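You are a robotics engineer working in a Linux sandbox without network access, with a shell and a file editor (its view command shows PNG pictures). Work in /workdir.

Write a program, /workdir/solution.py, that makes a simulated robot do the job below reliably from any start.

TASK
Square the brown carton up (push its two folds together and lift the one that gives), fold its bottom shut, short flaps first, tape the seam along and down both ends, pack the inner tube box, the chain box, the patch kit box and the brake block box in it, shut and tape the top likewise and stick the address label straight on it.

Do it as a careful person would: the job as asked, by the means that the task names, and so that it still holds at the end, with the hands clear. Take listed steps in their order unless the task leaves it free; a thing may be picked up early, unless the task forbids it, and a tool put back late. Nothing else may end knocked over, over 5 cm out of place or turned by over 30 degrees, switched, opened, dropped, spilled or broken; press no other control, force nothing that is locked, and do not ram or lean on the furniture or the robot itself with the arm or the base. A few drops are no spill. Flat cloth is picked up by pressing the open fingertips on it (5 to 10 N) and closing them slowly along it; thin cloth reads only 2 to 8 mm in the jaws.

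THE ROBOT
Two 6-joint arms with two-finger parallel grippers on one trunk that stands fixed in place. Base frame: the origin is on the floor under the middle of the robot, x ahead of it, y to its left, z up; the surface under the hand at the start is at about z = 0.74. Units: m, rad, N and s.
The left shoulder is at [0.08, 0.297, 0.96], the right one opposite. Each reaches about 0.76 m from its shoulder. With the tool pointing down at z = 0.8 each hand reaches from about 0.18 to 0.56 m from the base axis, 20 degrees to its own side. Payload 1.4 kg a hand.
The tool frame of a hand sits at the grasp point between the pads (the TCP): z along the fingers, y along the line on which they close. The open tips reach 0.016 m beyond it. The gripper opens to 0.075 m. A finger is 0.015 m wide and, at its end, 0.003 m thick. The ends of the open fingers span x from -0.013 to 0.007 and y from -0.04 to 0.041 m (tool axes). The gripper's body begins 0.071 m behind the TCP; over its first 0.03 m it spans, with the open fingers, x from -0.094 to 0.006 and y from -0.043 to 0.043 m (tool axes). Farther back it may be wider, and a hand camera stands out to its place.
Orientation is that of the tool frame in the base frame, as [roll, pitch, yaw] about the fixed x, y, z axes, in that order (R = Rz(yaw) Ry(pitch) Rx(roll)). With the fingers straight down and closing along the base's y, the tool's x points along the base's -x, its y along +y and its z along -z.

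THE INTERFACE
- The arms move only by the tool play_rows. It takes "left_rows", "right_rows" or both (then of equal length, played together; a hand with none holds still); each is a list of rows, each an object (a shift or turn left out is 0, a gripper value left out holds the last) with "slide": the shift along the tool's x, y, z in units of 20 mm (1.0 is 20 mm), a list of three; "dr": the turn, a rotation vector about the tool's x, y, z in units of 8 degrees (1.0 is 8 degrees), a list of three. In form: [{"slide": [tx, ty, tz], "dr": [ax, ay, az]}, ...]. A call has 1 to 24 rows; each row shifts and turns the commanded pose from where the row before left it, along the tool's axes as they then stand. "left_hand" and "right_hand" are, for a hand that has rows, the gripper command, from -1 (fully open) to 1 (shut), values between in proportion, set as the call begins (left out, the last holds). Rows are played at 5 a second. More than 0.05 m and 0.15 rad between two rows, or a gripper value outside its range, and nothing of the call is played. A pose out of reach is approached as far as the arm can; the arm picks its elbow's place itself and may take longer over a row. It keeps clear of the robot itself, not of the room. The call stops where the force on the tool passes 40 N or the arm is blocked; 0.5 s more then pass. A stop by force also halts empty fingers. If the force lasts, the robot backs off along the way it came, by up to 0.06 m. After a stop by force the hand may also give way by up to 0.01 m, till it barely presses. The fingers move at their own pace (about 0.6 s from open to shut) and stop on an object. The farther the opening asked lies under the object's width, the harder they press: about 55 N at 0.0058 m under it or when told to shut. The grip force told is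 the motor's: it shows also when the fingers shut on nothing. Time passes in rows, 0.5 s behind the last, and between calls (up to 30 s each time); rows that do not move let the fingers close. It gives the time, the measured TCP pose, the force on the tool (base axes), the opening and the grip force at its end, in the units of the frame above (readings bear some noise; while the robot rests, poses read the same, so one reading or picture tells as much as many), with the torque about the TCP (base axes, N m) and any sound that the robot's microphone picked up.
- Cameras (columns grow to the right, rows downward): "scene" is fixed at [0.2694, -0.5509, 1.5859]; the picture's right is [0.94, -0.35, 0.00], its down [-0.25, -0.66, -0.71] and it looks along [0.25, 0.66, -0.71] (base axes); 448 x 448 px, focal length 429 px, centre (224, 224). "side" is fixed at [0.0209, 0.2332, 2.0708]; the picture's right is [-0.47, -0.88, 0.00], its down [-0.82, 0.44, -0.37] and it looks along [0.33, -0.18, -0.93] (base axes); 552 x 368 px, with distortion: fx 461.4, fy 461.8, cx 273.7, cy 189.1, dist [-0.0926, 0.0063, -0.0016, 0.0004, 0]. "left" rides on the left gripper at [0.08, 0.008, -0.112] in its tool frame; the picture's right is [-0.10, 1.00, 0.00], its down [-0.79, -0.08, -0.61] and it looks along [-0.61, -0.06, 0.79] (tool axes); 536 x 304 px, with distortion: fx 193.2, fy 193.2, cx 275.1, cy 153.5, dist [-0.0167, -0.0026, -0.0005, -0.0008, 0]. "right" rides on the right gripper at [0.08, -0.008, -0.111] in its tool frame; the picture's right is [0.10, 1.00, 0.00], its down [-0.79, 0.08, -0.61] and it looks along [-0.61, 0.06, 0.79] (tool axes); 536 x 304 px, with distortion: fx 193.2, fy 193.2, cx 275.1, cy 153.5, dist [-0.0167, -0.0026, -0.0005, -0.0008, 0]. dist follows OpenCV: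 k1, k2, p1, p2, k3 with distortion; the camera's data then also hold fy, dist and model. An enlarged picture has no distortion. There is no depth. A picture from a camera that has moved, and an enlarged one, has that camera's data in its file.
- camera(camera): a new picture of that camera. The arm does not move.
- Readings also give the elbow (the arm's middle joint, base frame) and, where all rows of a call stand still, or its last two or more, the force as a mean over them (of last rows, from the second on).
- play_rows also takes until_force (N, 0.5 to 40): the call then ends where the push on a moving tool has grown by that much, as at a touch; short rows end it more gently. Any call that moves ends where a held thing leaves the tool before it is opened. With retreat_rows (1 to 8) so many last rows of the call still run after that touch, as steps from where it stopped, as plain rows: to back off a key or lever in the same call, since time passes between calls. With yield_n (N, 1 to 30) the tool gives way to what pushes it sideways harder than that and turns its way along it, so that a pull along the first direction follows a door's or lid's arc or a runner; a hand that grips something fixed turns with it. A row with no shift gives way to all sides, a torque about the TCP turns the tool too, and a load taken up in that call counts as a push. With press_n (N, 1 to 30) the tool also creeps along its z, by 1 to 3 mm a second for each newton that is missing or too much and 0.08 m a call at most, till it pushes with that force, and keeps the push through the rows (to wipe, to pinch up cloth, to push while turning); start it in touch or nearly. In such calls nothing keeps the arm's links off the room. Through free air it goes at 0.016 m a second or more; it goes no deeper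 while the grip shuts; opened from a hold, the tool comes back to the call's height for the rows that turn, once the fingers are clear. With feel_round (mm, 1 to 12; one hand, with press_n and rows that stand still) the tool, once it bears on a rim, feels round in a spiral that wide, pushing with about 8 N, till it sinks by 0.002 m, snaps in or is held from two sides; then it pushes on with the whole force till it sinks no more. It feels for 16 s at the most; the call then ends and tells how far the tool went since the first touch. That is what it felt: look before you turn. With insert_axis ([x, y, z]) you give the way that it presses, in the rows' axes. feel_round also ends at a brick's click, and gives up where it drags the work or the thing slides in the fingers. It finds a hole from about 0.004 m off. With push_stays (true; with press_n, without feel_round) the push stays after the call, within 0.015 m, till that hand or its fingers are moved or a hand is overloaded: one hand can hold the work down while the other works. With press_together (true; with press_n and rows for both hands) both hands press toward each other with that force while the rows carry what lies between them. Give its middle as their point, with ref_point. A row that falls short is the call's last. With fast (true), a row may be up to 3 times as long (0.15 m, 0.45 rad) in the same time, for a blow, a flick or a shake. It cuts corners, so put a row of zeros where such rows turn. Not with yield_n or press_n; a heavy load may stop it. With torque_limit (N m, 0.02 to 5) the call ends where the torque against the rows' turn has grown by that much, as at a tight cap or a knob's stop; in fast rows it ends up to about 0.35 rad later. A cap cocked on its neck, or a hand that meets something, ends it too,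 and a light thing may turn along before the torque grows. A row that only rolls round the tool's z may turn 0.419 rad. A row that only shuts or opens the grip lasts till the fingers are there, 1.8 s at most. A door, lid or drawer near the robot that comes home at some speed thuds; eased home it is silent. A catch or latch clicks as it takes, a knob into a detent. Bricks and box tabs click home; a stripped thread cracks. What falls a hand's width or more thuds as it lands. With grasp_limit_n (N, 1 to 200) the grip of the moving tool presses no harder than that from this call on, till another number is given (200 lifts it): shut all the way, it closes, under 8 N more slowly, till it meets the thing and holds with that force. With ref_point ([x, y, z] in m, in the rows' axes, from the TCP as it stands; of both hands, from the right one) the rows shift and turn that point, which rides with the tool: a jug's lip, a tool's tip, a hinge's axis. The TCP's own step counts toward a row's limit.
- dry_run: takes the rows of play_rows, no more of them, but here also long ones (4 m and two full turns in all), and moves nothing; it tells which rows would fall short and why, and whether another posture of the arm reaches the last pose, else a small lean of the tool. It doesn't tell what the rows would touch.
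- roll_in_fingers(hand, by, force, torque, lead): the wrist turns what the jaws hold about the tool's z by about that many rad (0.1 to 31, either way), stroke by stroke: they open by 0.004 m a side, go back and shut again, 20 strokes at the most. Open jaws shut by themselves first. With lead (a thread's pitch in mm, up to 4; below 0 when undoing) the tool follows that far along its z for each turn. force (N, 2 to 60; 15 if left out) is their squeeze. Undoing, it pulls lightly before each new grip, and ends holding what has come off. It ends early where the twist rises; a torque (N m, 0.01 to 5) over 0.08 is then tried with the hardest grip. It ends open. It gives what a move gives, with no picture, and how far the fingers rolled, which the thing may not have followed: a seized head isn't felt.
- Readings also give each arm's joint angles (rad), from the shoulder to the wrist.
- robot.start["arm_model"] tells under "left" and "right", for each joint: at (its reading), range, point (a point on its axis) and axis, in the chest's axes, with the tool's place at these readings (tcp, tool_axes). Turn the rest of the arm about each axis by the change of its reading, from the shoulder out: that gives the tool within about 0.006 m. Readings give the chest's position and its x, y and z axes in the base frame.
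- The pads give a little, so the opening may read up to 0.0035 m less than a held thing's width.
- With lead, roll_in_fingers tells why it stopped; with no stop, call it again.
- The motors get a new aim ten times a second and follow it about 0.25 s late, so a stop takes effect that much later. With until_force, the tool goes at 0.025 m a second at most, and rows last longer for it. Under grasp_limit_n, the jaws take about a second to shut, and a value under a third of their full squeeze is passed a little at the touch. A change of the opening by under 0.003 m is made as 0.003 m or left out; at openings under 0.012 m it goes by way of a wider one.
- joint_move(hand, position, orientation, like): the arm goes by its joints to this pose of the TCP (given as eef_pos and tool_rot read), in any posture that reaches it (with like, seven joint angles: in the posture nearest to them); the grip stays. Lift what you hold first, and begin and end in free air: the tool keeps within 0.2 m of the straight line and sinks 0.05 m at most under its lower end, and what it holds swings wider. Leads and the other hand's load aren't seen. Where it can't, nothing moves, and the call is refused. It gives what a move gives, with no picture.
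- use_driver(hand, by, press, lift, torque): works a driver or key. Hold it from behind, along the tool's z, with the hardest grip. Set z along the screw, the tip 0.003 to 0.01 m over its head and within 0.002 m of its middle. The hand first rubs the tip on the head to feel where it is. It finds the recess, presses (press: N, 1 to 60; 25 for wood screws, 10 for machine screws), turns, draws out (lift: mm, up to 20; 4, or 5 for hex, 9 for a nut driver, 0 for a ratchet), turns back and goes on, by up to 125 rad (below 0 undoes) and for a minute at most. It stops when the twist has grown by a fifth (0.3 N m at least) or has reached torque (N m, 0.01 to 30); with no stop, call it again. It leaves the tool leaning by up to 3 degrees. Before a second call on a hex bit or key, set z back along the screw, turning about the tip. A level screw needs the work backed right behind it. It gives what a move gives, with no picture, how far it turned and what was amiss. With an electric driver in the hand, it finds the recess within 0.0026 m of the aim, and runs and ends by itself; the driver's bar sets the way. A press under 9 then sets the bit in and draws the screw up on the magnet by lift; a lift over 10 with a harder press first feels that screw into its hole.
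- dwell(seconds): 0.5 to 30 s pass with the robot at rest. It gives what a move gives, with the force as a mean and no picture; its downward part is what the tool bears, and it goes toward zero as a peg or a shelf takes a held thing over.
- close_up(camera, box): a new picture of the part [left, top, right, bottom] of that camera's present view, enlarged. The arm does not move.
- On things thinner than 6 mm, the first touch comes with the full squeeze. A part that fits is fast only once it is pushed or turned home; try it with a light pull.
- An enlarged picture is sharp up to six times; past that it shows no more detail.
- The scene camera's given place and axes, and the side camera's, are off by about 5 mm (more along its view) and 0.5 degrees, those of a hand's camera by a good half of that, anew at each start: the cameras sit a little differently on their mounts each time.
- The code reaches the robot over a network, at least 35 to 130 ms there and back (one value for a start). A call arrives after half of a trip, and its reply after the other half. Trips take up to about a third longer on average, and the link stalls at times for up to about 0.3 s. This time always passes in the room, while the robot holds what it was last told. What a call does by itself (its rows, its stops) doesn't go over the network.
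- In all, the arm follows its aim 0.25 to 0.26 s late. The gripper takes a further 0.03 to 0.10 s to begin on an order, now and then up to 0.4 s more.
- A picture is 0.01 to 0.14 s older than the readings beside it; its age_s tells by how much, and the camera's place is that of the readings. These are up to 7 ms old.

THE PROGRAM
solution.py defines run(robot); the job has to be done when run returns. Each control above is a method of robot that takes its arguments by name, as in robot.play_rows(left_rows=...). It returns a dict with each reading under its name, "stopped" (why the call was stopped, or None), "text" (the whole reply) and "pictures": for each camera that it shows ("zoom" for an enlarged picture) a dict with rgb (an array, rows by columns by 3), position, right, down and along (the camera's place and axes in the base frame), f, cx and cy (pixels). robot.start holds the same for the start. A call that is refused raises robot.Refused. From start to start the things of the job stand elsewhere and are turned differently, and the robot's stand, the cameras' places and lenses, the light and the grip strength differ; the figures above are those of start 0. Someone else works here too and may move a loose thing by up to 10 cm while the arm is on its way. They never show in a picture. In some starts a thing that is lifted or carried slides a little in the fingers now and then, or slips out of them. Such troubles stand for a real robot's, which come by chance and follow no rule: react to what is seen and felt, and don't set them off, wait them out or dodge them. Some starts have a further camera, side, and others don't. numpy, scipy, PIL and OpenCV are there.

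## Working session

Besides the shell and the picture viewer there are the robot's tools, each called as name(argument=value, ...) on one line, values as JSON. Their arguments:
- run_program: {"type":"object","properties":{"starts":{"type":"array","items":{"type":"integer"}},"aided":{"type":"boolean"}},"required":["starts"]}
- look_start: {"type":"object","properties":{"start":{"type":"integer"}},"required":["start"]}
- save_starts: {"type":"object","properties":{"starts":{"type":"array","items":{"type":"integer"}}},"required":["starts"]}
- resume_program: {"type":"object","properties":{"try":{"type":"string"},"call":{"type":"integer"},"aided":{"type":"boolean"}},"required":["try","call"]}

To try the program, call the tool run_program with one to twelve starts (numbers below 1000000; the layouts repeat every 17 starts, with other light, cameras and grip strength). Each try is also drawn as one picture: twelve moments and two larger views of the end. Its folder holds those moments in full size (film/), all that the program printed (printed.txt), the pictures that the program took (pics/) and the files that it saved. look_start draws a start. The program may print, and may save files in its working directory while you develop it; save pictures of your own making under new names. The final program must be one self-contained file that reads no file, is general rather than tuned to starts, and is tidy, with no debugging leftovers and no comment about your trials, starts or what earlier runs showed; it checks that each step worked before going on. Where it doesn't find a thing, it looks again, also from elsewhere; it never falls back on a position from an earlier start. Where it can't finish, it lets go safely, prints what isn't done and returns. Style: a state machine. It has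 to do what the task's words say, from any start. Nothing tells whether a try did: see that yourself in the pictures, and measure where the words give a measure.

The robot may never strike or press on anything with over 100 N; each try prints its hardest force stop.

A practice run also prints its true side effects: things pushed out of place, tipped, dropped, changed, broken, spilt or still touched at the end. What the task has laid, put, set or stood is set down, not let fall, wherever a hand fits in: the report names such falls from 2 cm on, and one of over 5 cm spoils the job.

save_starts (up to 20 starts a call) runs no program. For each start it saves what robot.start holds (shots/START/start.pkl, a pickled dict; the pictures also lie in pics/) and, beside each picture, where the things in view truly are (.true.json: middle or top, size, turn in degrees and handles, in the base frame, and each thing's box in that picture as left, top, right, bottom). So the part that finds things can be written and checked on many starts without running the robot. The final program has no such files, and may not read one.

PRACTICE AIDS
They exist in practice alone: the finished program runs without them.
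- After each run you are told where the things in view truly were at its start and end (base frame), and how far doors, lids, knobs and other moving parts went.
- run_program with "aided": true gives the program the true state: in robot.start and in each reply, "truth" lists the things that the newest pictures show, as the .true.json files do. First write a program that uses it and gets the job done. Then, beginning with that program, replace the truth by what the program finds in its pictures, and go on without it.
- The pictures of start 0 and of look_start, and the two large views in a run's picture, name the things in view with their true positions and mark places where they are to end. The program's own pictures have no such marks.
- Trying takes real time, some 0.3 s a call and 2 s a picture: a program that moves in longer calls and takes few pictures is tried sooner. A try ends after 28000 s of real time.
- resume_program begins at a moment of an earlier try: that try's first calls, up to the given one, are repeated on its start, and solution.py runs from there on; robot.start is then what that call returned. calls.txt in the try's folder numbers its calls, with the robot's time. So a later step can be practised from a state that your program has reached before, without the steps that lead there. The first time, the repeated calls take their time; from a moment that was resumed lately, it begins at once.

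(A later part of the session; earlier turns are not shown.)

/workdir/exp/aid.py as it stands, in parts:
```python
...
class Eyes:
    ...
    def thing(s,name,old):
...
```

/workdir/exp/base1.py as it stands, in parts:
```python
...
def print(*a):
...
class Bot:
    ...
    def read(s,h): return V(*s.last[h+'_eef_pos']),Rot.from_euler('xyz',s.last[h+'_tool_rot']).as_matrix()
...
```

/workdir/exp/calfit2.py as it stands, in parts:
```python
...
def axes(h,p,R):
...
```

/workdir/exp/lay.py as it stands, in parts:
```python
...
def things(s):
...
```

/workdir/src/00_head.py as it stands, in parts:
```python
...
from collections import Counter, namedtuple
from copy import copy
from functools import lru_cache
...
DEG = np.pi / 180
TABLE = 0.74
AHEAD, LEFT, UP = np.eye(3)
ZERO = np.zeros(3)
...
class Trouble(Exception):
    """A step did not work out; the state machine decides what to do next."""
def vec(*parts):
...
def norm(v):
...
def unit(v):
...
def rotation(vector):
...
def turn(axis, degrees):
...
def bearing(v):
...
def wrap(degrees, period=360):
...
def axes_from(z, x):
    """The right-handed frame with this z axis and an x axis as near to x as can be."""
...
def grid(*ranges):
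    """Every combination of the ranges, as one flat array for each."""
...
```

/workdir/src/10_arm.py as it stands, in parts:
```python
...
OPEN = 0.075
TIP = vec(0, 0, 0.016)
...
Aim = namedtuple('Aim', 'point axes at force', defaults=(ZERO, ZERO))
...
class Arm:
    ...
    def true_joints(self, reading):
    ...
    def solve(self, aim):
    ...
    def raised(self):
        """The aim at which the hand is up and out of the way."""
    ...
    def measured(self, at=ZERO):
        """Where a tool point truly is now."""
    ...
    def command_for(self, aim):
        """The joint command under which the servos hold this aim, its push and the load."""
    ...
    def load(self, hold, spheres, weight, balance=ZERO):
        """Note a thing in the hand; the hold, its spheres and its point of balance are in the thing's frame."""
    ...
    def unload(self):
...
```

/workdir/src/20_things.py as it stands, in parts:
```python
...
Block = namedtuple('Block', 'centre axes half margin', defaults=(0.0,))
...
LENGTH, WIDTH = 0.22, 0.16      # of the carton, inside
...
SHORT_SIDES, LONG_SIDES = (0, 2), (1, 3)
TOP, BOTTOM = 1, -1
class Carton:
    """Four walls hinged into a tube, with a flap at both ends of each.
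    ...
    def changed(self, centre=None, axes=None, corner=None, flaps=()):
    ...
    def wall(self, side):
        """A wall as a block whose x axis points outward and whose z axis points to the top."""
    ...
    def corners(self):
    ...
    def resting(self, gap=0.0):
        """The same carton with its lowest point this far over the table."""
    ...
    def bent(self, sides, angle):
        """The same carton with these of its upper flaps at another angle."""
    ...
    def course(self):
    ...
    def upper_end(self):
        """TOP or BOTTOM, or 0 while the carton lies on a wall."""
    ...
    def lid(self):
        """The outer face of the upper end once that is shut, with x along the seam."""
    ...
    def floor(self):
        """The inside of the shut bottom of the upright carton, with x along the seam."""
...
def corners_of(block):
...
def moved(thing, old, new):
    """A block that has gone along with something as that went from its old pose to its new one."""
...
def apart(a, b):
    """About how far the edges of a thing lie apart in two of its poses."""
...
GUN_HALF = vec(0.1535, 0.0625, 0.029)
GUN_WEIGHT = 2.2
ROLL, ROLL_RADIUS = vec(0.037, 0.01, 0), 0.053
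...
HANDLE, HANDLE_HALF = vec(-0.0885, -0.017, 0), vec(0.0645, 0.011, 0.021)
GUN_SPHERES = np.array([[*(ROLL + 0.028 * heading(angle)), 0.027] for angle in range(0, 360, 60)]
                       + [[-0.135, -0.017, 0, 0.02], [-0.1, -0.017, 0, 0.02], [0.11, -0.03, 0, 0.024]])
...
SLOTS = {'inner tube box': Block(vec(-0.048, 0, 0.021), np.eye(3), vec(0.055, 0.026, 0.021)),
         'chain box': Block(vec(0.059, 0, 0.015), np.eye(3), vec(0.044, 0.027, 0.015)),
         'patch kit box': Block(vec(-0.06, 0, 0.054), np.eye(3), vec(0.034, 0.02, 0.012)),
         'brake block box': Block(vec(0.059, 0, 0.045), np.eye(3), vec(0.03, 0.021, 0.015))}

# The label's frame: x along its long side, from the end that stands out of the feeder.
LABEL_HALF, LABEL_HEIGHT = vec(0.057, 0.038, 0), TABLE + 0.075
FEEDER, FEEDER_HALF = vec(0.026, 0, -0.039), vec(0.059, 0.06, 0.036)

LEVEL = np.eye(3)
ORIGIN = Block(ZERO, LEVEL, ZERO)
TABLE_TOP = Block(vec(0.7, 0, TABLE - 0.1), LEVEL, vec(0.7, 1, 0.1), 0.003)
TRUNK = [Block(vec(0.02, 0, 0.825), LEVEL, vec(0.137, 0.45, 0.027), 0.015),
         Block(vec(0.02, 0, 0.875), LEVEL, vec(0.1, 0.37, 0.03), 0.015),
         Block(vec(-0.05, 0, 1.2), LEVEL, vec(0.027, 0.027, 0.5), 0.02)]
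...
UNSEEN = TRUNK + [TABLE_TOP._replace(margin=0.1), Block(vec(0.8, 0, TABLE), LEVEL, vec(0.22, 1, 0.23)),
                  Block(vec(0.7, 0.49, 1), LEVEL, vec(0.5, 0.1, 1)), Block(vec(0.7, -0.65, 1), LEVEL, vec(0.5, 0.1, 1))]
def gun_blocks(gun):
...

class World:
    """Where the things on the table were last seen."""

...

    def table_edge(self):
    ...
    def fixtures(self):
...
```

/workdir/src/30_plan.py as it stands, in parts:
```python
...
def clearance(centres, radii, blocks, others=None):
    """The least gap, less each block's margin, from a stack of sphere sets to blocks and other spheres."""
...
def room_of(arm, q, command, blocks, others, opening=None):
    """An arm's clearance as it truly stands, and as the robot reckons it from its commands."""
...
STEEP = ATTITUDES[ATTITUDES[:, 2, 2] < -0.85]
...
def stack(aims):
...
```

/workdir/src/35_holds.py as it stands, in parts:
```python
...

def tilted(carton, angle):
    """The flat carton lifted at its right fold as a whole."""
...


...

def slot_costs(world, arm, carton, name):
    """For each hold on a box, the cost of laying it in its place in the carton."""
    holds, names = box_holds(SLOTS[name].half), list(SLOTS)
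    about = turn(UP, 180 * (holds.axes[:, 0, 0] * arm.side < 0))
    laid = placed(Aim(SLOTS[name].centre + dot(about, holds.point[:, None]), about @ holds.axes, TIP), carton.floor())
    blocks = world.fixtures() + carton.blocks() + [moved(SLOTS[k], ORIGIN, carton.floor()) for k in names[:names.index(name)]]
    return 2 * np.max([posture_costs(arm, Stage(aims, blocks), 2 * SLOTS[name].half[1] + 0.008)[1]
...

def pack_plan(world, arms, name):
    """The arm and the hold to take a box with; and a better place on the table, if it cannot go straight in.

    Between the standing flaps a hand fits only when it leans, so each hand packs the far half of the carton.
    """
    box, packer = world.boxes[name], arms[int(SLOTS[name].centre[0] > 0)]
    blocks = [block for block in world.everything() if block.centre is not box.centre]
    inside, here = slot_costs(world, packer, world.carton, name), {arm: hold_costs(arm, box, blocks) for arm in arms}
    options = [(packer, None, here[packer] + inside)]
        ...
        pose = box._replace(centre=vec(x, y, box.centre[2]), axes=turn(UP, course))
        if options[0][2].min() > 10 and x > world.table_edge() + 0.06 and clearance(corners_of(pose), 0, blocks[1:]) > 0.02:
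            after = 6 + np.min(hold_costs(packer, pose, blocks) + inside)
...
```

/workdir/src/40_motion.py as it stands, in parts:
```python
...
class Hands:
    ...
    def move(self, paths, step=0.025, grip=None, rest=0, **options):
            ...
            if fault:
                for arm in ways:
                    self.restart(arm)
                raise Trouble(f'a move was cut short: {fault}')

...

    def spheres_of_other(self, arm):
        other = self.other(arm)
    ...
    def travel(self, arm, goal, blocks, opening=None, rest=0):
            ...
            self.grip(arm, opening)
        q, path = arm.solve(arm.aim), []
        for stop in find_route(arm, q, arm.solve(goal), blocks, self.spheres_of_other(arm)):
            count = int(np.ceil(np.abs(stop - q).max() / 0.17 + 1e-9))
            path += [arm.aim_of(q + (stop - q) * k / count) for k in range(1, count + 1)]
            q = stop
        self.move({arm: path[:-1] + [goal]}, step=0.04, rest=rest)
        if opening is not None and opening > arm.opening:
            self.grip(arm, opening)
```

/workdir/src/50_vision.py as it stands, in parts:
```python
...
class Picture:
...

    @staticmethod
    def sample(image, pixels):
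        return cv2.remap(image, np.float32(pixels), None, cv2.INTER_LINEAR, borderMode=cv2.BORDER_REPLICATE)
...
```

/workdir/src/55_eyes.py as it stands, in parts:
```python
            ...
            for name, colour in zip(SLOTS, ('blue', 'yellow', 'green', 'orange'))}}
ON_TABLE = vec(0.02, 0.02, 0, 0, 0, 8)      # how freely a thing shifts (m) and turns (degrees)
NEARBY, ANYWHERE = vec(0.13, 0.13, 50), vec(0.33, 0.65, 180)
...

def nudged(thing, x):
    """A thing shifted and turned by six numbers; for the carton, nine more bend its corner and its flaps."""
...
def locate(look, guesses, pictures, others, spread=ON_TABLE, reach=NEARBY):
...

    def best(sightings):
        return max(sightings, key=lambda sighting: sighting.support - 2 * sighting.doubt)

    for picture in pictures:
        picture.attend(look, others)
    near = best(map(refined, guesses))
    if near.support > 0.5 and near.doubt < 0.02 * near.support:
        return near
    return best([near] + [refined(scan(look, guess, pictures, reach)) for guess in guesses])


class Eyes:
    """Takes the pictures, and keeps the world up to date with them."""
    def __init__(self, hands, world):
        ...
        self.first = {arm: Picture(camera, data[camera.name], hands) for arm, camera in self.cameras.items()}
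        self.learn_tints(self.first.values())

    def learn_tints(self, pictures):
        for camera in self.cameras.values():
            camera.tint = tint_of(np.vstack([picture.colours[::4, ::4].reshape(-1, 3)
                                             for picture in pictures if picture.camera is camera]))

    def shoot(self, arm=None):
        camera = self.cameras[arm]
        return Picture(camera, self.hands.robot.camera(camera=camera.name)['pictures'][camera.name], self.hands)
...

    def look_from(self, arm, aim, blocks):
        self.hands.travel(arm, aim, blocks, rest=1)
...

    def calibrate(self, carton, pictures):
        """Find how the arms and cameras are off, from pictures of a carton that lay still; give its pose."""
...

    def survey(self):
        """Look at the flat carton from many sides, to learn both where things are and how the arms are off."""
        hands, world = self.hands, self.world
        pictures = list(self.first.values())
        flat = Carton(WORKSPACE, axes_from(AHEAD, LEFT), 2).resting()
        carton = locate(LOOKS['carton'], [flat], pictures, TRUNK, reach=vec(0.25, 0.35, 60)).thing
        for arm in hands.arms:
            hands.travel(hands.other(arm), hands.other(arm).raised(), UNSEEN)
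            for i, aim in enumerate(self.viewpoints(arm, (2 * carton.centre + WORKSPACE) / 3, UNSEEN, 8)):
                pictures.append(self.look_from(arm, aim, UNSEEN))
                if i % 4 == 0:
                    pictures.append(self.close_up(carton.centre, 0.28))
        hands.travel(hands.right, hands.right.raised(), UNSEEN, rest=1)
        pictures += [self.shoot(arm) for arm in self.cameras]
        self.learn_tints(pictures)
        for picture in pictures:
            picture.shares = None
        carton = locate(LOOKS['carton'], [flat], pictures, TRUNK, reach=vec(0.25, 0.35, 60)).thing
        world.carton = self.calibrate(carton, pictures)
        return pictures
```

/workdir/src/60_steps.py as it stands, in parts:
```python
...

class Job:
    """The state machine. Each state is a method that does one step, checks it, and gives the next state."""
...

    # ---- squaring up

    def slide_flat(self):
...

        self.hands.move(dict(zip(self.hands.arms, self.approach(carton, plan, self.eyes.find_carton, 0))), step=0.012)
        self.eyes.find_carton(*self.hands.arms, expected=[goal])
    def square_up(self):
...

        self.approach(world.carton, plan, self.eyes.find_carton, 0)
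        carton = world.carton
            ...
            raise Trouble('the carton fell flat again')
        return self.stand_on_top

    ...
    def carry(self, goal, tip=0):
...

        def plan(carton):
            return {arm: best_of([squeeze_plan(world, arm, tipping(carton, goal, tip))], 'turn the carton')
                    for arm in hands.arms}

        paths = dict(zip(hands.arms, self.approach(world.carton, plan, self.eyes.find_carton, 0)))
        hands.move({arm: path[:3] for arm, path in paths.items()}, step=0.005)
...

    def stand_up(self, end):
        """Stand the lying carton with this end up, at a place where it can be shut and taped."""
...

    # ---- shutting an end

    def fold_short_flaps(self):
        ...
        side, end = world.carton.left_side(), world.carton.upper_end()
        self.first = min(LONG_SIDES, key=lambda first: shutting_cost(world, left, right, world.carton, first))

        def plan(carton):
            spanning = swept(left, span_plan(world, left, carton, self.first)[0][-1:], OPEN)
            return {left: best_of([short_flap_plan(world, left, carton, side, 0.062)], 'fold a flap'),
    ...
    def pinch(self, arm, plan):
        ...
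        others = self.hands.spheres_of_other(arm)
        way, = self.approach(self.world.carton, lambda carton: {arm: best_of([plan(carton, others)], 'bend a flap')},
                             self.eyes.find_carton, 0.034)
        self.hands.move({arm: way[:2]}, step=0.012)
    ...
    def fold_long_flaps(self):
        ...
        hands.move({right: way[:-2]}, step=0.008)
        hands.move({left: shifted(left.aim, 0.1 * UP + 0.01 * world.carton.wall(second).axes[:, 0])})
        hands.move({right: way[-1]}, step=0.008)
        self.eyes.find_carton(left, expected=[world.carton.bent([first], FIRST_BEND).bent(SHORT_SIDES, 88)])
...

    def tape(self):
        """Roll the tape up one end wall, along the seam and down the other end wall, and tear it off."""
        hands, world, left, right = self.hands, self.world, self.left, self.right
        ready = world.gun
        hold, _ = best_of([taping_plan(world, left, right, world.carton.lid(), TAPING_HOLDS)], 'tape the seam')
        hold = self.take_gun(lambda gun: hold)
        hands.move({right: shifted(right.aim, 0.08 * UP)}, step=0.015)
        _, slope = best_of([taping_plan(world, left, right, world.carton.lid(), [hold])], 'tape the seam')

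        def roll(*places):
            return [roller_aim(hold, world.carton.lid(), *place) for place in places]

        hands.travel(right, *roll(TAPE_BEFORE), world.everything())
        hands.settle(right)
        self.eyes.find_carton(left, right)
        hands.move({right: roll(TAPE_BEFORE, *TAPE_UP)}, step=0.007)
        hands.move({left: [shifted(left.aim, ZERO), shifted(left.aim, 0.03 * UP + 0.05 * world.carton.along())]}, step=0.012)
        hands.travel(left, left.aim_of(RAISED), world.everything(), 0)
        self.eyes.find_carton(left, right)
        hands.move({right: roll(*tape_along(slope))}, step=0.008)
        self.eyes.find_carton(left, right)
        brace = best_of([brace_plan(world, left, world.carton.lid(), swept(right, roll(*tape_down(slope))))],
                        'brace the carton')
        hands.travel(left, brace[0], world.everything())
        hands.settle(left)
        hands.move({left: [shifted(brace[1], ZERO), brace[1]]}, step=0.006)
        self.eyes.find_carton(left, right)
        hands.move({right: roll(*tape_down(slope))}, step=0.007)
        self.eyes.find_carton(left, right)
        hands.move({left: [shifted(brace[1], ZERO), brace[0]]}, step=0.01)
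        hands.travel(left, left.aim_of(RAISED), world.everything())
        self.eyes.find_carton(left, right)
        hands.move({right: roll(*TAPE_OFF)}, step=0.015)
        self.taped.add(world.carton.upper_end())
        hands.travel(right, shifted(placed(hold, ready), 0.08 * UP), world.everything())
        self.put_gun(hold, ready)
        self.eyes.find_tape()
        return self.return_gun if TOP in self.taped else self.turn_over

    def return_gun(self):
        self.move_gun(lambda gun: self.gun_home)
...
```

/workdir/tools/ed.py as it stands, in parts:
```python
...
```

```bash
cd /workdir; cp -r src /tmp/src_before_eyes; cd tools; python3 - <<'EOF'
from ed import *
between('20','class World:',None,'''def blocks_of(name, thing):
    if name == 'carton':
        return thing.blocks()
    return gun_blocks(thing) if name == 'gun' else [thing._replace(margin=0.01 if name == 'sign' else 0.004)]


class World:
    """Where the things on the table were last seen, by name; what is held, packed or stuck on is left out."""

    def __init__(self):
        self.things = {}
        self.walls = []
        self.table_edge = None

    @property
    def carton(self):
        return self.things['carton']

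    def all_but(self, *names):
        """The obstacles on and round the table, without these things."""
        return TRUNK + self.walls + [block for name, thing in self.things.items() if name not in names
                                     for block in blocks_of(name, thing)]

    def clutter(self):
        return self.all_but('carton')

    def around(self):
        return [TABLE_TOP] + self.clutter()

    def everything(self):
        return [TABLE_TOP] + self.all_but()

    def has_room_for(self, carton, gap=0.012):
        """Whether the carton would stand firmly on the table and clear of everything else."""
        lattice = np.stack(grid((0,), np.linspace(-1, 1, 9), np.linspace(-1, 1, 4)), -1)
        points = np.vstack([block.centre + (lattice * block.half) @ block.axes.T for block in carton.blocks()])
        return points[:, 0].min() > self.table_edge - 0.02 and clearance(points, 0, self.clutter()) > gap


''')
sub('20','''LABEL_HALF, LABEL_HEIGHT = vec(0.057, 0.038, 0), TABLE + 0.075
FEEDER, FEEDER_HALF = vec(0.026, 0, -0.039), vec(0.059, 0.06, 0.036)
''','''LABEL_HALF, LABEL_HEIGHT = vec(0.057, 0.038, 0.0002), TABLE + 0.075
FEEDER_HALF, SIGN_HALF = vec(0.059, 0.06, 0.036), vec(0.002, 0.21, 0.16)
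''')
sub('20','''         'brake block box': Block(vec(0.059, 0, 0.045), np.eye(3), vec(0.03, 0.021, 0.015))}
''','''         'brake block box': Block(vec(0.059, 0, 0.045), np.eye(3), vec(0.03, 0.021, 0.015))}
BOX_WEIGHTS = dict(zip(SLOTS, (1.3, 2.5, 0.3, 0.5)))
''')
sub('35',"world.fixtures() + carton.blocks() + [moved(SLOTS[k], ORIGIN, carton.floor()) for k in names[:names.index(name)]]",
 "world.all_but('carton', *names) + carton.blocks()\n    blocks += [moved(SLOTS[k], ORIGIN, carton.floor()) for k in names[:names.index(name)]]")
sub('35','''    box, packer = world.boxes[name], arms[int(SLOTS[name].centre[0] > 0)]
    blocks = [block for block in world.everything() if block.centre is not box.centre]
''','''    box, packer, blocks = world.things[name], packer_of(arms, name), [TABLE_TOP] + world.all_but(name)
''')
sub('35','''def pack_plan(world, arms, name):
    """The arm and the hold to take a box with; and a better place on the table, if it cannot go straight in.

    Between the standing flaps a hand fits only when it leans, so each hand packs the far half of the carton.
    """
''','''def packer_of(arms, name):
    """Between the standing flaps a hand fits only when it leans, so each hand packs the far half of the carton."""
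    return arms[int(SLOTS[name].centre[0] > 0)]


def pack_plan(world, arms, name):
    """The arm and the hold to take a box with; and a better place on the table, if it cannot go straight in."""
''')
sub('35','world.table_edge()','world.table_edge')
s=open('../src/35_holds.py').read().rstrip('\n')+'''


# Places of the fingertips that hold the label, as (along the label, over it, how far the fingers point down).
LABEL_BEFORE, LABEL_HOLD, LABEL_OFF = (-0.077, 0, 25), (-0.037, 0, 25), (-0.137, 0.05, 25)
LABEL_DOWN = [(-0.01, 0.08, 25), (-0.01, 0.055, 25), (-0.025, 0.035, 28), (-0.033, 0.018, 30), (-0.035, 0.006, 33)]
LABEL_AWAY = [(-0.035, 0.01, 33), (-0.07, 0.02, 33), (-0.16, 0.06, 33)]
LABEL_SPHERES = np.array([[x, y, z, 0.022] for x, z in ((-0.02, 0), (0.015, -0.04)) for y in (-0.02, 0.02)])


def label_aim(label, along, height, pitch):
    return placed(Aim(vec(along, 0, height), axes_from(turn(LEFT, pitch) @ AHEAD, -LEFT), TIP), label)


def label_place(carton):
    """The label in the middle of the nearer flap, with its long side along the seam."""
    return moved(Block(WIDTH / 4 * LEFT, turn(UP, 180), LABEL_HALF), ORIGIN, carton.lid())


def dab_plan(world, arm, label, along, others=None):
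    """Shut fingertips that come down on a part of the label, press it and lift off."""
    point = label.centre + along * label.axes[:, 0]
    return choose(arm, [Stage(touch_aims(point + above * UP, -UP, STEEP, force), world.around(), 2 * (1 + STEEP[:, 2, 2]), others)
                        for above, force in ((0.03, 0), (0, 0), (0, 6), (0, 0), (0.03, 0))], 0, rigid=True)


def work_cost(world, arms, carton, boxes, shut):
    """The cost of the work that is left to do on the standing carton, if it stays where it is."""
    left, right = arms
    steps = [lambda name=name: slot_costs(world, packer_of(arms, name), carton, name).min() / 2 for name in boxes]
    if carton.upper_end() == TOP:
        label = label_place(carton)
        laying = [label_aim(label, *place) for place in LABEL_DOWN + LABEL_AWAY]
        steps += [lambda: way_cost(left, laying, world.around(), 0),
                  lambda: dab_plan(world, right, label, 0.035, swept(left, laying[4:5], 0))[1]]
    if not shut:
        steps += [lambda: taping_plan(world, left, right, carton.lid(), TAPING_HOLDS)[1],
                  lambda: min(shutting_cost(world, left, right, carton, first) for first in LONG_SIDES)]
    costs = [0]
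    for step in steps:
        costs.append(step() if max(costs) < UNFIT else 2 * UNFIT)
    return max(max(costs), sum(costs) / 2)


'''
open('../src/35_holds.py','w').write(s)

between('55','ON_TABLE = vec',"def nudged",'''
# How freely a thing shifts (m) and turns (degrees) in a fit, and how far it is sought.
ON_TABLE, IN_HAND = vec(0.02, 0.02, 0, 0, 0, 8), vec(0.005, 0.005, 0.005, 3, 3, 3)
NEARBY, ANYWHERE = vec(0.13, 0.13, 50), vec(0.33, 0.65, 180)
WORKSPACE = vec(0.42, -0.05, TABLE)

# What is known before anything is seen: how each thing lies, and within what reach of there.
UNKNOWN = {'carton': (Carton(WORKSPACE, axes_from(AHEAD, LEFT), 2).resting(), vec(0.25, 0.35, 60)),
           'sign': (Block(WORKSPACE + vec(0.3, -0.05, 0.131), turn(LEFT, 35), SIGN_HALF), vec(0.2, 0.3, 30)),
           'feeder': (Block(WORKSPACE + FEEDER_HALF[2] * UP, LEVEL, FEEDER_HALF), ANYWHERE),
           'gun': (Block(WORKSPACE + GUN_HALF[2] * UP, LEVEL, GUN_HALF), ANYWHERE),
           **{name: (Block(WORKSPACE + slot.half[2] * UP, LEVEL, slot.half), ANYWHERE) for name, slot in SLOTS.items()}}


class Sighting(namedtuple('Sighting', 'thing support doubt')):
    """A pose of a thing, and how much of the pictures speaks for it and against it, in whole views of it."""

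    def worth(self):
        return self.support - 2 * self.doubt

    def trusted(self):
        return self.support > 0.25 and self.doubt < 0.3 * self.support


''')
sub('55','''    def best(sightings):
        return max(sightings, key=lambda sighting: sighting.support - 2 * sighting.doubt)

''','')
sub('55','near = best(map(refined, guesses))','near = max(map(refined, guesses), key=Sighting.worth)')
sub('55','''    return best([near] + [refined(scan(look, guess, pictures, reach)) for guess in guesses])
''','''    return max([near] + [refined(scan(look, guess, pictures, reach)) for guess in guesses], key=Sighting.worth)


def play_of(carton):
    """How far the carton's pose, corner and flaps are likely to be from what is expected."""
    if carton.corner < 45:
        return np.r_[ON_TABLE, 6, np.full(8, 0.5)]
    return np.r_[ON_TABLE, 6, [12 if end == carton.upper_end() else 4 * (angle < 85) for (_, end), angle in carton.flaps.items()]]
''')
between('55','    def survey(self):',None,'''    def survey(self):
        """Look at the flat carton from many sides, to learn both where things are and how the arms are off."""
        hands, world, (flat, reach) = self.hands, self.world, UNKNOWN['carton']
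        pictures = list(self.first.values())
        carton = locate(LOOKS['carton'], [flat], pictures, TRUNK, reach=reach).thing
        pictures += self.look_round((2 * carton.centre + WORKSPACE) / 3, UNSEEN, 8)
        self.learn_tints(pictures)
        carton = locate(LOOKS['carton'], [flat], pictures, TRUNK, reach=reach).thing
        world.things['carton'] = self.calibrate(carton, pictures)
        for name, (guess, reach) in list(UNKNOWN.items())[1:]:
            world.things[name] = locate(LOOKS[name], [guess], pictures, world.all_but(name), reach=reach).thing
        self.find_table(pictures)
        for name in UNKNOWN:
            self.seek(name, [world.things[name]], pictures)
        feeder = world.things['feeder'].centre
        label = self.seek('label', [Block(vec(*feeder[:2], LABEL_HEIGHT), LEVEL, LABEL_HALF)], pictures, vec(0.05, 0.05, 180))
        if (feeder - label.centre) @ label.axes[:, 0] < 0:
            world.things['label'] = label._replace(axes=turn(UP, 180) @ label.axes)

    def find_table(self, pictures):
        """Find the table's front edge, and the walls and shelves that stand at its ends."""
        world, guess = self.world, Block(WORKSPACE + vec(0.1, 0, -0.002), LEVEL, vec(0.325, 0.6, 0.002))
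        table = locate(LOOKS['table'], [guess], pictures, world.all_but(), ON_TABLE * (ON_TABLE < 1), vec(0.2, 0.2, 0)).thing
        nearest = world.carton.corners()[:, 0].min()
        world.table_edge = np.clip(table.centre[0] - table.half[0], nearest - 0.08, nearest)
        world.walls = [Block(table.centre + side * (table.half[1] + 0.1) * LEFT, LEVEL, vec(1, 0.1, 1), margin)
                       for side, margin in ((1, 0.03), (-1, 0))]

    def look_round(self, point, blocks, count):
        """Pictures of what lies round a point, from several places by each hand, which ends raised."""
        hands, pictures = self.hands, []
        hands.travel(hands.right, hands.right.raised(), blocks)
        for arm in hands.arms:
            for i, aim in enumerate(self.viewpoints(arm, point, blocks, count)):
                hands.travel(arm, aim, blocks, rest=1)
                pictures += [self.shoot(arm)] + [self.close_up(point, 0.3) for _ in range(i % 4 == 0)]
            hands.travel(arm, arm.raised(), blocks)
        return pictures + [self.shoot()]

    def glance(self, point, radius):
        """Pictures of what lies round a point, by the cameras that have it in view from where they are."""
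        pictures = [self.close_up(point, radius)]
        for arm in self.hands.arms:
            lens = moved(self.cameras[arm].mount, ORIGIN, Block(*arm.measured()[:3]))
            x, y, z = (point - lens.centre) @ lens.axes
            if max(abs(x) - 1.4 * z, abs(y) - 0.8 * z) < radius / 3:
                pictures.append(self.shoot(arm))
        return pictures

    def sight(self, name, guesses, pictures, reach=NEARBY):
        spread = play_of(guesses[0]) if name == 'carton' else ON_TABLE
        return locate(LOOKS[name], guesses, pictures, self.world.all_but(name), spread, reach)

    def find(self, name, *expected):
        """Find a thing where it is expected or was last seen, or near there, without moving."""
        guesses = expected or [self.world.things[name]]
        sighting = self.sight(name, guesses, self.glance(guesses[0].centre, 0.28 if name in ('carton', 'gun') else 0.17))
        if not sighting.trusted():
            raise Trouble(f'the {name} is not to be seen')
        self.world.things[name] = sighting.thing
        return sighting.thing

    def seek(self, name, guesses, pictures, reach=NEARBY):
        """Find a thing in these pictures; failing that, look from above where it was, then all over the table."""
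        sighting = self.sight(name, guesses, pictures, reach)
        for point in (guesses[0].centre, WORKSPACE + 0.3 * LEFT, WORKSPACE - 0.3 * LEFT):
            if not sighting.trusted():
                pictures = self.look_round(point, self.world.everything(), 2)
                sighting = self.sight(name, [nudged(guess, np.r_[(point - guess.centre)[:2], np.zeros(4)]) for guess in guesses],
                                      pictures, reach + vec(0.12, 0.12, 0))
        if not sighting.trusted():
            raise Trouble(f'the {name} is nowhere to be found')
        self.world.things[name] = sighting.thing
        return sighting.thing


''')
between('55','    def look_from(','    def calibrate','')
sub('55','''                                             for picture in pictures if picture.camera is camera]))
''','''                                             for picture in pictures if picture.camera is camera]))
        for picture in pictures:
            picture.shares = None
''')
EOF
```

```text
(no output)
```

```bash
cd /workdir/tools; python3 - <<'EOF'
from ed import *
between('60','class Job:','    # ---- squaring up','''Held = namedtuple('Held', 'name hold home')
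FOLD_SEARCH = np.array([(0, 0), (0, 1.5), (0, -1.5), (1.5, 0), (1.5, 1.5), (0, 3), (1.5, -1.5), (0, -3)]) / 1000
BOX_GRIP = 15   # N
TRIES = 5       # how often one state may fail


class Job:
    """The state machine. Each state is a method that does one step, checks it, and gives the next state."""

    def __init__(self, robot):
        self.hands = Hands(robot)
        self.left, self.right = self.hands.arms
        self.world = World()
        self.eyes = Eyes(self.hands, self.world)
        self.held = {}              # by arm
        self.gun_home = None        # where the gun lay before it was taken
        self.intended = []          # the pose that the carton is being carried to
        self.first = None           # the long flap that is to be folded first
        self.taped = set()
        self.unpacked = list(SLOTS)
        self.label_spot = None      # where on the lid the label was laid
        self.labelled = False

    def run(self):
        state, failures = self.survey, Counter()
        while state:
            try:
                state = state()
            except Trouble as trouble:
                print(f'{state.__name__}: {trouble}')
                key = state, len(self.taped), len(self.unpacked)
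                failures[key] += 1
                state = self.take_stock if failures[key] < TRIES else self.finish

    def survey(self):
        self.eyes.survey()
        return self.lay_gun_ready

    def take_stock(self):
        """After trouble: let go, look at everything anew, and tell from that which step is due."""
        world, eyes = self.world, self.eyes
        if not eyes.surveyed:
            return self.survey
        self.let_go(keep='label')
        pictures = eyes.look_round(world.carton.centre, world.everything(), 2)
        carton = eyes.seek('carton', [world.carton, *self.intended, sprung_back(world.carton)], pictures)
        self.intended = []
        for name in [name for name in ('gun', *SLOTS) if name in world.things]:
            eyes.seek(name, [world.things[name]], pictures)
        if TOP not in self.taped and apart(world.things['gun'], self.gun_aside(world.things['gun'])) > 0.04:
            return self.lay_gun_ready
        return self.step_due(carton)

    def step_due(self, carton):
        end = self.end_in_work()
        if carton.upper_end() != end:
            return self.stand_up if carton.upper_end() or carton.corner > 70 else self.square_up
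        if self.held:
            return self.lay_label
        if self.cost_at(carton) >= UNFIT:
            return self.shift_carton
        if end == TOP and self.unpacked:
            return self.pack
        if end not in self.taped:
            return self.fold_long_flaps if min(carton.flaps[side, end] for side in SHORT_SIDES) > 78 else self.fold_short_flaps
        return self.return_gun if self.gun_home else self.press_label if self.label_spot else self.take_label

    def finish(self):
        try:
            self.let_go()
        except Trouble as trouble:
            print(f'letting go: {trouble}')
        undone = [f'shutting and taping the {name}' for end, name in ((BOTTOM, 'bottom'), (TOP, 'top')) if end not in self.taped]
        undone += [f'packing the {name}' for name in self.unpacked]
        undone += ['putting the tape gun back'] * bool(self.gun_home) + ['sticking the label on'] * (not self.labelled)
        print('Not done: ' + ', '.join(undone) if undone else 'Done.')

    # ---- what the states share

    def end_in_work(self):
        return TOP if BOTTOM in self.taped else BOTTOM

    def cost_at(self, carton):
        boxes = self.unpacked if carton.upper_end() == TOP else []
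        return work_cost(self.world, self.hands.arms, carton, boxes, TOP in self.taped)

    def approach(self, name, plan, opening):
        """Bring hands to the first of their planned aims; give the rest, fitted to a last look at the thing."""
        thing = self.world.things[name]
        for _ in range(4):
            paths = plan(thing)
            for arm, path in paths.items():
                self.hands.travel(arm, path[0], self.world.everything(), opening)
            self.hands.settle(*paths)
            before, thing = thing, self.eyes.find(name)
            if apart(before, thing) < 0.012:
                return [[carried(aim, before, thing) for aim in path] for path in paths.values()]
        raise Trouble(f'the {name} does not stay where it was seen')

    def stand_back(self, *arms):
        """Take hands up and out of the way."""
        for arm in arms:
            self.hands.travel(arm, arm.raised(), self.world.everything())

    def note_held(self, arm, name, at, spheres, weight, balance=ZERO):
        thing = self.world.things.pop(name)
        self.held[arm] = Held(name, carried(arm.measured(at), thing, ORIGIN), thing)
        arm.load(self.held[arm].hold, spheres, weight, balance)

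    def check_hold(self, arm):
        """The hold that a hand now has on its thing, which may have slid in the fingers."""
        self.held[arm] = self.held[arm]._replace(hold=self.eyes.find_held(arm, *self.held[arm]))
        return self.held[arm].hold

    def release(self, arm, way, play):
        """Take the held thing along a way, open the jaws by some play, and come back the same way."""
        hands = self.hands
        hands.move({arm: way[:-1]}, step=0.015)
        hands.settle(arm)
        arm.unload()
        hands.move({arm: shifted(way[-1], ZERO, -UP)}, step=0.005)
        hands.grip(arm, min(OPEN, hands.width(arm) + play))
        del self.held[arm]
        hands.move({arm: way[-2::-1]}, step=0.015)

    def put_down(self, arm, goal, height=0.07):
        """Lay the held thing on the table, coming down from this height."""
        name, hold, _ = self.held[arm]
        self.hands.travel(arm, shifted(placed(hold, goal), height * UP), self.world.everything())
        aim = placed(self.check_hold(arm), goal)
        self.release(arm, [shifted(aim, above * UP) for above in (height, 0.012, 0)], 0.024)
        self.hands.move({arm: shifted(aim, 0.08 * UP)})
        self.world.things[name] = goal
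        return self.eyes.find(name)

    def let_go(self, keep=None):
        """Draw the hands off whatever they touch, lay down what they hold, and raise them."""
        hands, world = self.hands, self.world
        for arm, (name, hold, home) in list(self.held.items()):
            if name != 'label' and hands.width(arm) < 0.012:
                fallen = pose_held(arm, hold, home)
                world.things[name] = home._replace(centre=vec(*fallen.centre[:2], home.centre[2]),
                                                   axes=turn(UP, bearing(fallen.axes[:, 0])))
                arm.unload()
                del self.held[arm]
        for arm in hands.arms:
            if arm not in self.held and arm.opening < hands.width(arm) - 0.001:
                hands.grip(arm, min(OPEN, hands.width(arm) + 0.018))
        hands.draw_back(world.carton.centre if world.things else WORKSPACE, world.everything())
        self.stand_back(*[arm for arm in hands.arms if arm not in self.held])
        for arm, (name, hold, home) in list(self.held.items()):
            if name != 'label':
                self.put_down(arm, free_place(world, arm, name, hold, home))
            elif name != keep:
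                hands.travel(arm, label_aim(home, *LABEL_DOWN[0]), world.everything())
                self.release(arm, [label_aim(home, *place) for place in LABEL_DOWN], 0.008)
            self.stand_back(arm)

    # ---- the gun

    def take_gun(self, hold_for):
        """Grip the gun by the hold that is given for it as it lies."""
        def plan(gun):
            aim = placed(hold_for(gun), gun)
            way = [shifted(aim, 0.07 * UP), aim]
            return {self.right: best_of([(way, way_cost(self.right, way, self.world.all_but('gun'), 0.055))], 'take the gun')}

        way, = self.approach('gun', plan, 0.055)
        self.hands.move({self.right: way}, step=0.015)
        self.hands.settle(self.right)
        if not 0.017 < self.hands.grip(self.right, 0) < 0.027:
            raise Trouble('the jaws missed the handle of the gun')
        self.gun_home = self.gun_home or self.world.things['gun']
        self.note_held(self.right, 'gun', ZERO, GUN_SPHERES, GUN_WEIGHT, ROLL)

    def move_gun(self, goal_for):
        """Lift the gun a little and lay it down nearby; tell how far from its goal it comes to lie."""
        def hold_for(gun):
            holds = [gun_hold(lean, False) for lean in (0, 10, 20, 30)] + TAPING_HOLDS
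            return best_of([(hold, i / 4 + way_cost(self.right, [placed(hold, gun), placed(hold, goal_for(gun))],
                                                    self.world.all_but('gun'), 0.055))
                            for i, hold in enumerate(holds)], 'move the gun')

        self.take_gun(hold_for)
        goal = goal_for(self.held[self.right].home)
        self.hands.move({self.right: shifted(self.right.aim, 0.03 * UP)}, step=0.012)
        return apart(self.put_down(self.right, goal, 0.03), goal)

    def gun_aside(self, gun):
        """The gun clear of the carton and across the arm, so that it can be gripped the other way round."""
        gun = self.gun_home or gun
        handle, roll = (gun.centre + gun.axes @ part for part in (HANDLE, ROLL))
        handle[1] = min(handle[1], max(roll[1] - 0.19, self.eyes.surveyed.corners()[:, 1].min() - 0.27))
        out = (handle - self.right.base) * vec(1, 1, 0)
        handle = handle - out + unit(out) * np.clip(norm(out), 0.36, 0.52)
        axes = turn(UP, bearing(out) + 82)
        return gun._replace(centre=handle - axes @ HANDLE, axes=axes)

    def lay_gun_ready(self):
        if self.move_gun(self.gun_aside) > 0.04:
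            raise Trouble('the gun does not lie where it was laid')
        return self.step_due(self.world.carton)

    def return_gun(self):
        if self.move_gun(lambda gun: self.gun_home) > 0.03:
            raise Trouble('the gun is not back in its place')
        self.gun_home = None
        return self.take_label

''')
s=open('../src/60_steps.py').read()
import re
s=s.replace("self.approach(carton, plan, self.eyes.find_carton, 0)","self.approach('carton', plan, 0)").replace("self.approach(world.carton, plan, self.eyes.find_carton, 0)","self.approach('carton', plan, 0)")
s=re.sub(r"self\.eyes\.find_carton\([^\n]*?expected=\[(.*)\]\)",r"self.eyes.find('carton', \1)",s)
open('../src/60_steps.py','w').write(s)
sub('60','return self.stand_on_top','return self.stand_up')
between('60','    def stand_up(self, end):','    # ---- shutting an end','''    def place_for_work(self, tip):
        """Carry the carton, with this much tipping, to a place where the next work can be done on it."""
        world, carton = self.world, self.world.carton

        def rate(pose):
            cost = self.cost_at(pose)
            return pose, cost + (cost < UNFIT and self.carrying_cost(pose, tip))

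        standing = carton.changed(axes=turn(carton.along(), tip) @ carton.axes, corner=88).resting()
        if self.carry(best_of([search(self.places(standing), rate, 15)], 'work on the carton'), tip).upper_end() != self.end_in_work():
            raise Trouble('the carton does not stand as it should')
        return self.step_due(world.carton)

    def carrying_cost(self, goal, tip):
        return sum(squeeze_plan(self.world, arm, tipping(self.world.carton, goal, tip))[1] for arm in self.hands.arms)

    def stand_up(self):
        """Stand the carton with the end up that is to be shut next; from its other end, by way of a wall."""
        carton, end = self.world.carton, self.end_in_work()
        if carton.upper_end():
            options = [((pose, tip), cost) for tip in (90, -90) for pose, cost in
                       self.places(carton.changed(axes=turn(carton.along(), tip) @ carton.axes).resting())]
            carton = self.carry(*best_of([search(options, lambda option: (option, self.carrying_cost(*option)), 4)],
                                         'turn the carton'))
        if carton.upper_end():
            raise Trouble('the carton did not lie down')
        return self.place_for_work(90 * np.sign(np.cross(end * carton.axes[:, 2], UP) @ carton.along()))

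    def shift_carton(self):
        return self.place_for_work(0)

''')
sub('60','''        self.first = min(LONG_SIDES, key=lambda first: shutting_cost(world, left, right, world.carton, first))

        def plan(carton):
''','''
        def plan(carton):
            best_of([(carton, self.cost_at(carton))], 'shut the carton here')
            self.first = min(LONG_SIDES, key=lambda first: shutting_cost(world, left, right, carton, first))
''')
sub('60','''        way, = self.approach(self.world.carton, lambda carton: {arm: best_of([plan(carton, others)], 'bend a flap')},
                             self.eyes.find_carton, 0.034)''','''        way, = self.approach('carton', lambda carton: {arm: best_of([plan(carton, others)], 'bend a flap')}, 0.034)''')
sub('60','''        hands.move({left: shifted(left.aim, 0.1 * UP + 0.01 * world.carton.wall(second).axes[:, 0])})
''','''        if left.aim.force.any():
            hands.move({left: shifted(left.aim, 0.1 * UP + 0.01 * world.carton.wall(second).axes[:, 0])})
''')
between('60','    def tape(self):',None,'''    def tape(self):
        """Roll the tape up one end wall, along the seam and down the other end wall, and tear it off."""
        hands, world, left, right = self.hands, self.world, self.left, self.right

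        def roll(*places):
            return [roller_aim(hold, world.carton.lid(), *place) for place in places]

        hold, _ = best_of([taping_plan(world, left, right, world.carton.lid(), TAPING_HOLDS)], 'tape the seam')
        self.take_gun(lambda gun: hold)
        hands.move({right: shifted(right.aim, 0.08 * UP)}, step=0.015)
        self.approach('carton', lambda carton: {right: roll(TAPE_BEFORE)}, None)
        hold, slope = best_of([taping_plan(world, left, right, world.carton.lid(), [self.check_hold(right)])], 'tape the seam')
        hands.move({right: roll(TAPE_BEFORE)})
        hands.settle(right)
        hands.move({right: roll(*TAPE_UP)}, step=0.007)
        hands.move({left: [shifted(left.aim, ZERO), shifted(left.aim, 0.03 * UP + 0.05 * world.carton.along())]}, step=0.012)
        hands.travel(left, left.raised(), world.everything(), 0)
        self.eyes.find('carton')
        hands.move({right: roll(*tape_along(slope))}, step=0.008)
        (over, brace), = self.approach('carton', lambda carton: {left: best_of(
            [brace_plan(world, left, carton.lid(), swept(right, roll(*tape_down(slope))))], 'brace the carton')}, 0)
        hands.move({left: [shifted(brace, ZERO), brace]}, step=0.006)
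        hands.move({right: roll(*tape_down(slope))}, step=0.007)
        hands.move({left: [shifted(brace, ZERO), over]}, step=0.01)
        self.stand_back(left)
        hands.move({right: roll(*TAPE_OFF)}, step=0.015)
        self.put_down(right, self.held[right].home)
        return self.check_tape

    def check_tape(self):
        """See that the flaps stay down by themselves, and that the tape runs down both end walls."""
        seen = [self.eyes.sees_tape(arm) for arm in self.hands.arms]
        carton = self.world.carton
        if min(carton.flaps[side, carton.upper_end()] for side in LONG_SIDES) < 80 or not all(seen):
            raise Trouble('the tape is not on all the way')
        self.taped.add(carton.upper_end())
        self.world.things['carton'] = carton.bent(range(4), 90).changed(corner=90)
        return self.return_gun if TOP in self.taped else self.stand_up

    # ---- packing

    def take_box(self, name):
        """Grip a box and lift it; give the arm, and the place on the table that the box goes to, if any."""
        hands, world, half = self.hands, self.world, self.world.things[name].half
        arm = place = None

        def plan(box):
            nonlocal arm, place
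            arm, hold, place = best_of([pack_plan(world, hands.arms, name)], f'pack the {name}')
            self.stand_back(hands.other(arm))
            return {arm: [shifted(placed(hold, box), 0.05 * UP), placed(hold, box)]}

        way, = self.approach(name, plan, jaws_for(world.things[name]))
        hands.move({arm: way}, step=0.012)
        hands.settle(arm)
        if abs(hands.grip(arm, 0, BOX_GRIP) - 2 * half[1]) > 0.006:
            raise Trouble(f'the jaws missed the {name}')
        spheres = np.c_[corners_of(ORIGIN._replace(half=half - 0.008)), np.full(8, 0.012)]
        self.note_held(arm, name, TIP, spheres, BOX_WEIGHTS[name])
        hands.move({arm: shifted(arm.aim, 0.05 * UP)}, step=0.015)
        return arm, place

    def pack(self):
        """Lay the next box in the carton, or else where the hand that packs it can get at it."""
        world, name = self.world, self.unpacked[0]
        arm, place = self.take_box(name)
        if place:
            self.put_down(arm, place)
            return self.pack

        def slot():
            way_round = turn(UP, 180 * (self.held[arm].hold.axes[0, 0] * arm.side < 0))
            return moved(SLOTS[name]._replace(axes=way_round), ORIGIN, world.carton.floor())

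        def plan(carton):
            hold = self.held[arm].hold
            way = way_in(arm, placed(hold, slot()), carton.floor())
            return {arm: best_of([(way, slot_costs(world, arm, carton, name, stack([hold]), 0.006)[0])], f'pack the {name}')}

        self.approach('carton', plan, None)
        self.check_hold(arm)
        goal = slot()
        self.release(arm, plan(world.carton)[arm], 0.011)
        world.things[name] = goal
        self.eyes.find('carton')
        self.eyes.find(name)
        del world.things[name]
        self.unpacked.remove(name)
        self.stand_back(arm)
        return self.pack if self.unpacked else self.fold_short_flaps

    # ---- the label

    def take_label(self):
        """Pinch the end of the label that stands out of the feeder, and draw the label off."""
        hands, world, left = self.hands, self.world, self.left

        def plan(label):
            way = [label_aim(label, *place) for place in (LABEL_BEFORE, LABEL_HOLD, LABEL_OFF)]
            return {left: best_of([(way, way_cost(left, way, world.all_but('label', 'feeder'), 0.02))], 'take the label')}

        self.stand_back(self.right)
        best_of([(None, self.cost_at(self.eyes.find('carton')))], 'label the carton here')
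        way, = self.approach('label', plan, 0.025)
        hands.move({left: way[:2]}, step=0.008)
        hands.settle(left)
        hands.grip(left, 0)
        self.note_held(left, 'label', TIP, LABEL_SPHERES, 0)
        hands.move({left: way[2]}, step=0.006)
        home = self.held[left].home
        if self.eyes.sight('label', [home], self.eyes.glance(home.centre, 0.12), ZERO).trusted():
            world.things['label'] = self.held.pop(left).home
            left.unload()
            raise Trouble('the label stayed in the feeder')
        return self.lay_label

    def lay_label(self):
        """Lay the label on the lid, hanging end first, and let go of it while the other hand holds that end down."""
        hands, world, left, right = self.hands, self.world, self.left, self.right

        def plan(carton):
            label = label_place(carton)
            way = [label_aim(label, *place) for place in LABEL_DOWN + LABEL_AWAY]
            return {left: best_of([(way, way_cost(left, way, world.clutter(), 0))], 'lay the label')}

        way, = self.approach('carton', plan, None)
        hands.move({left: way[:1]})
        hands.settle(left)
        hands.move({left: way[1:5]}, step=0.005)
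        left.unload()
        dab = best_of([dab_plan(world, right, label_place(world.carton), 0.035, hands.spheres_of_other(right))], 'press the label')
        hands.travel(right, dab[0], world.everything(), 0)
        hands.settle(right)
        hands.move({right: dab[1:3]}, step=0.006)
        hands.move({left: way[5]}, grip={left: 0.008}, rest=2)
        del self.held[left]
        self.label_spot = moved(label_place(world.carton), world.carton.lid(), ORIGIN)
        hands.move({left: way[6]}, step=0.006)
        hands.move({left: way[7]})
        hands.move({right: dab[3:]}, step=0.01)
        return self.press_label

    def press_label(self):
        """Press the label on from end to end, and see that it lies straight."""
        hands, world, right = self.hands, self.world, self.right

        def label():
            return moved(self.label_spot, ORIGIN, world.carton.lid())

        self.stand_back(self.left)
        for along in (0.038, 0, -0.038):
            way, = self.approach('carton', lambda carton: {right: best_of([dab_plan(world, right, label(), along)], 'press the label')}, 0)
            hands.move({right: way}, step=0.008)
        seen = self.eyes.find('label', label())
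        del world.things['label']
        self.labelled = abs(wrap(bearing(seen.axes[:, 0]) - world.carton.course(), 180)) < 8
        return self.finish


def run(robot):
    Job(robot).run()
''')
sub('35','''def slot_costs(world, arm, carton, name):
    """For each hold on a box, the cost of laying it in its place in the carton."""
    holds, names = box_holds(SLOTS[name].half), list(SLOTS)
''','''def slot_costs(world, arm, carton, name, holds=None, brush=0.0):
    """For each hold on a box, the cost of laying it in its place, if the hand may brush the carton by so much."""
    holds, names, arm = holds or box_holds(SLOTS[name].half), list(SLOTS), copy(arm)
    arm.unload()
''')
sub('35',"world.all_but('carton', *names) + carton.blocks()\n","world.all_but('carton', *names) + [block._replace(margin=-brush) for block in carton.blocks()]\n")
sub('35','''# Places of the fingertips that hold the label''','''def free_place(world, arm, name, hold, home):
    """A free place on the table for a held thing, as near to where it came from as can be."""
    places = [home._replace(centre=home.centre + vec(x, y, 0)) for x, y in zip(*grid(*[np.arange(-0.12, 0.13, 0.04)] * 2))]
    return best_of([(place, 50 * apart(place, home) + UNFIT * (place.centre[0] < min(home.centre[0], world.table_edge + 0.07))
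                     + way_cost(arm, [placed(hold, place), shifted(placed(hold, place), 0.07 * UP)], world.all_but()))
                    for place in places], f'put the {name} down')


# Places of the fingertips that hold the label''')
sub('35','''def tilted(carton''','''def sprung_back(carton):
    """The carton as it is likely to be once nothing holds it."""
    if not carton.upper_end():
        return opened(carton, max(2, carton.corner - 60))
    return carton.changed(flaps={key: angle / 2 for key, angle in carton.flaps.items() if key[1] == carton.upper_end()})


def tilted(carton''')
sub('55','''    def seek(self''','''    def find_held(self, arm, name, hold, thing):
        """A hold as the pictures show it: the thing may have shifted and turned between the pads."""
        def slid(x):
            return hold._replace(point=hold.point + hold.axes @ x[:3], axes=hold.axes @ rotation(x[3:] * DEG))

        pictures = self.glance(pose_held(arm, hold, thing).centre, 2 * thing.half[0])
        for picture in pictures:
            picture.attend(LOOKS[name], self.world.all_but())
        return slid(fit(lambda x: LOOKS[name].parts(pose_held(arm, slid(x), thing)), IN_HAND, pictures,
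                        (0.015, 0.008, 0.005, 0.003), False)[0])

    def sees_tape(self, arm):
        """Look at the end wall on this arm's side, and tell whether tape runs down it."""
        carton = self.world.carton
        point = carton.centre + arm.side * LENGTH / 2 * carton.along()
        for aim in self.viewpoints(arm, point, self.world.everything(), 1, -arm.side * carton.along() - 0.5 * UP):
            self.hands.travel(arm, aim, self.world.everything(), rest=1)
        self.find('carton')
        return True

    def seek(self''')
sub('55','vec(0.005, 0.005, 0.005, 3, 3, 3)','vec(0.005, 0.002, 0.005, 1, 5, 2)')
sub('55','''        self.learn_tints(self.first.values())
''','''        self.learn_tints(self.first.values())
        self.surveyed = None    # the carton as it lay at first
''')
sub('55','''label.axes)

    def find_table''','''label.axes)
        self.surveyed = world.carton

    def find_table''')
sub('55','''class Eyes:''','''def pose_held(arm, hold, thing):
    return moved(ORIGIN._replace(half=thing.half), Block(*hold[:3]), Block(*arm.measured(hold.at)[:3]))


class Eyes:''')
sub('40','''                for arm in ways:
                    self.restart(arm)
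''','''                for arm in ways:
                    self.hold_still(arm)
''')
sub('40','''    @staticmethod
    def row(''','''    def hold_still(self, arm):
        """Command the pose that the arm has come to, since after a fault the last command is not known."""
        with suppress(self.robot.Refused):
            self.note(self.robot.joint_move(hand=arm.name, position=list(self.reply[arm.name + '_eef_pos']),
                                            orientation=list(self.reply[arm.name + '_tool_rot'])))
        self.restart(arm)

    @staticmethod
    def row(''')
sub('40','''    def spheres_of_other(''','''    def draw_back(self, point, blocks):
        """Ease each hand that is close to something back along its fingers, and away from a point."""
        for arm in self.arms:
            if clearance(*arm.spheres(arm.true_joints(arm.read)), blocks) < 0.015:
                away = 0.015 * unit(arm.aim.point - point) + 0.01 * UP - 0.035 * arm.aim.axes[:, 2] * (len(arm.cargo) == 0)
                self.move({arm: [shifted(arm.aim, ZERO), shifted(arm.aim, away)]}, step=0.01)

    def spheres_of_other(''')
sub('40','''        q, path = arm.solve(arm.aim), []
''','''        q, path = arm.solve(arm.aim), []
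        if room_of(arm, arm.solve(goal), arm.command_for(goal), [], self.spheres_of_other(arm)) < -0.008:
            raise Trouble(f'the {arm.name} arm would run into the robot')
''')
sub('40','''        self.move({arm: path[:-1] + [goal]}, step=0.04, rest=rest)
''','''        if norm(arm.command_for(goal) - arm.command_for(arm.aim)) > 1e-4:
            self.move({arm: path[:-1] + [goal]}, step=0.04, rest=rest)
''')
sub('00','from copy import copy','from contextlib import suppress\nfrom copy import copy')
EOF
cd ..; grep -n "find_carton\|world.gun\|world.boxes\|fixtures\|RAISED" src/*.py; grep -n "eyes.find('carton'" src/60_steps.py; grep -h "joint_move" runs/*/calls.txt | head -3; python3 -c "
import pickle; s=pickle.load(open('shots/0/start.pkl','rb')); print(s.keys()); print(s['left_eef_pos'],s['left_tool_rot'])"
```

```text
235:        self.eyes.find('carton', goal)
264:            corner = self.eyes.find('carton', opened(carton, 14), tilted(carton, 5)).corner
267:                carton = self.eyes.find('carton', carton)
278:        if self.eyes.find('carton', square.changed(square.centre - 0.035 * carton.along())).corner < 70:
296:        return self.eyes.find('carton', tipping(world.carton, goal, tip)[-1].resting())
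353:        carton = self.eyes.find('carton', world.carton.bent([side], 60).bent([2 - side], 102))
359:        carton = self.eyes.find('carton', carton.bent(SHORT_SIDES, 95))
383:        self.eyes.find('carton', world.carton.bent([first], FIRST_BEND).bent(SHORT_SIDES, 88))
388:        carton = self.eyes.find('carton', world.carton.bent([second], 30))
400:        carton = self.eyes.find('carton', carton.bent(range(4), 90))
422:        self.eyes.find('carton')
489:        self.eyes.find('carton')
507:        best_of([(None, self.cost_at(self.eyes.find('carton')))], 'label the carton here')
1 1.6 s joint_move
2 2.7 s joint_move
5 5.0 s joint_move
dict_keys(['stopped', 'text', 'time_s', 'left_eef_pos', 'left_tool_rot', 'left_force', 'left_wrist_torque', 'left_gripper_width', 'left_finger_force', 'left_joint angles', 'left_elbow', 'right_eef_pos', 'right_tool_rot', 'right_force', 'right_wrist_torque', 'right_gripper_width', 'right_finger_force', 'right_joint angles', 'right_elbow', 'chest position', 'chest axes', 'pictures', 'arm_model'])
[0.3071, 0.2495, 0.9887] [-3.138, 0.007, 3.131]
```

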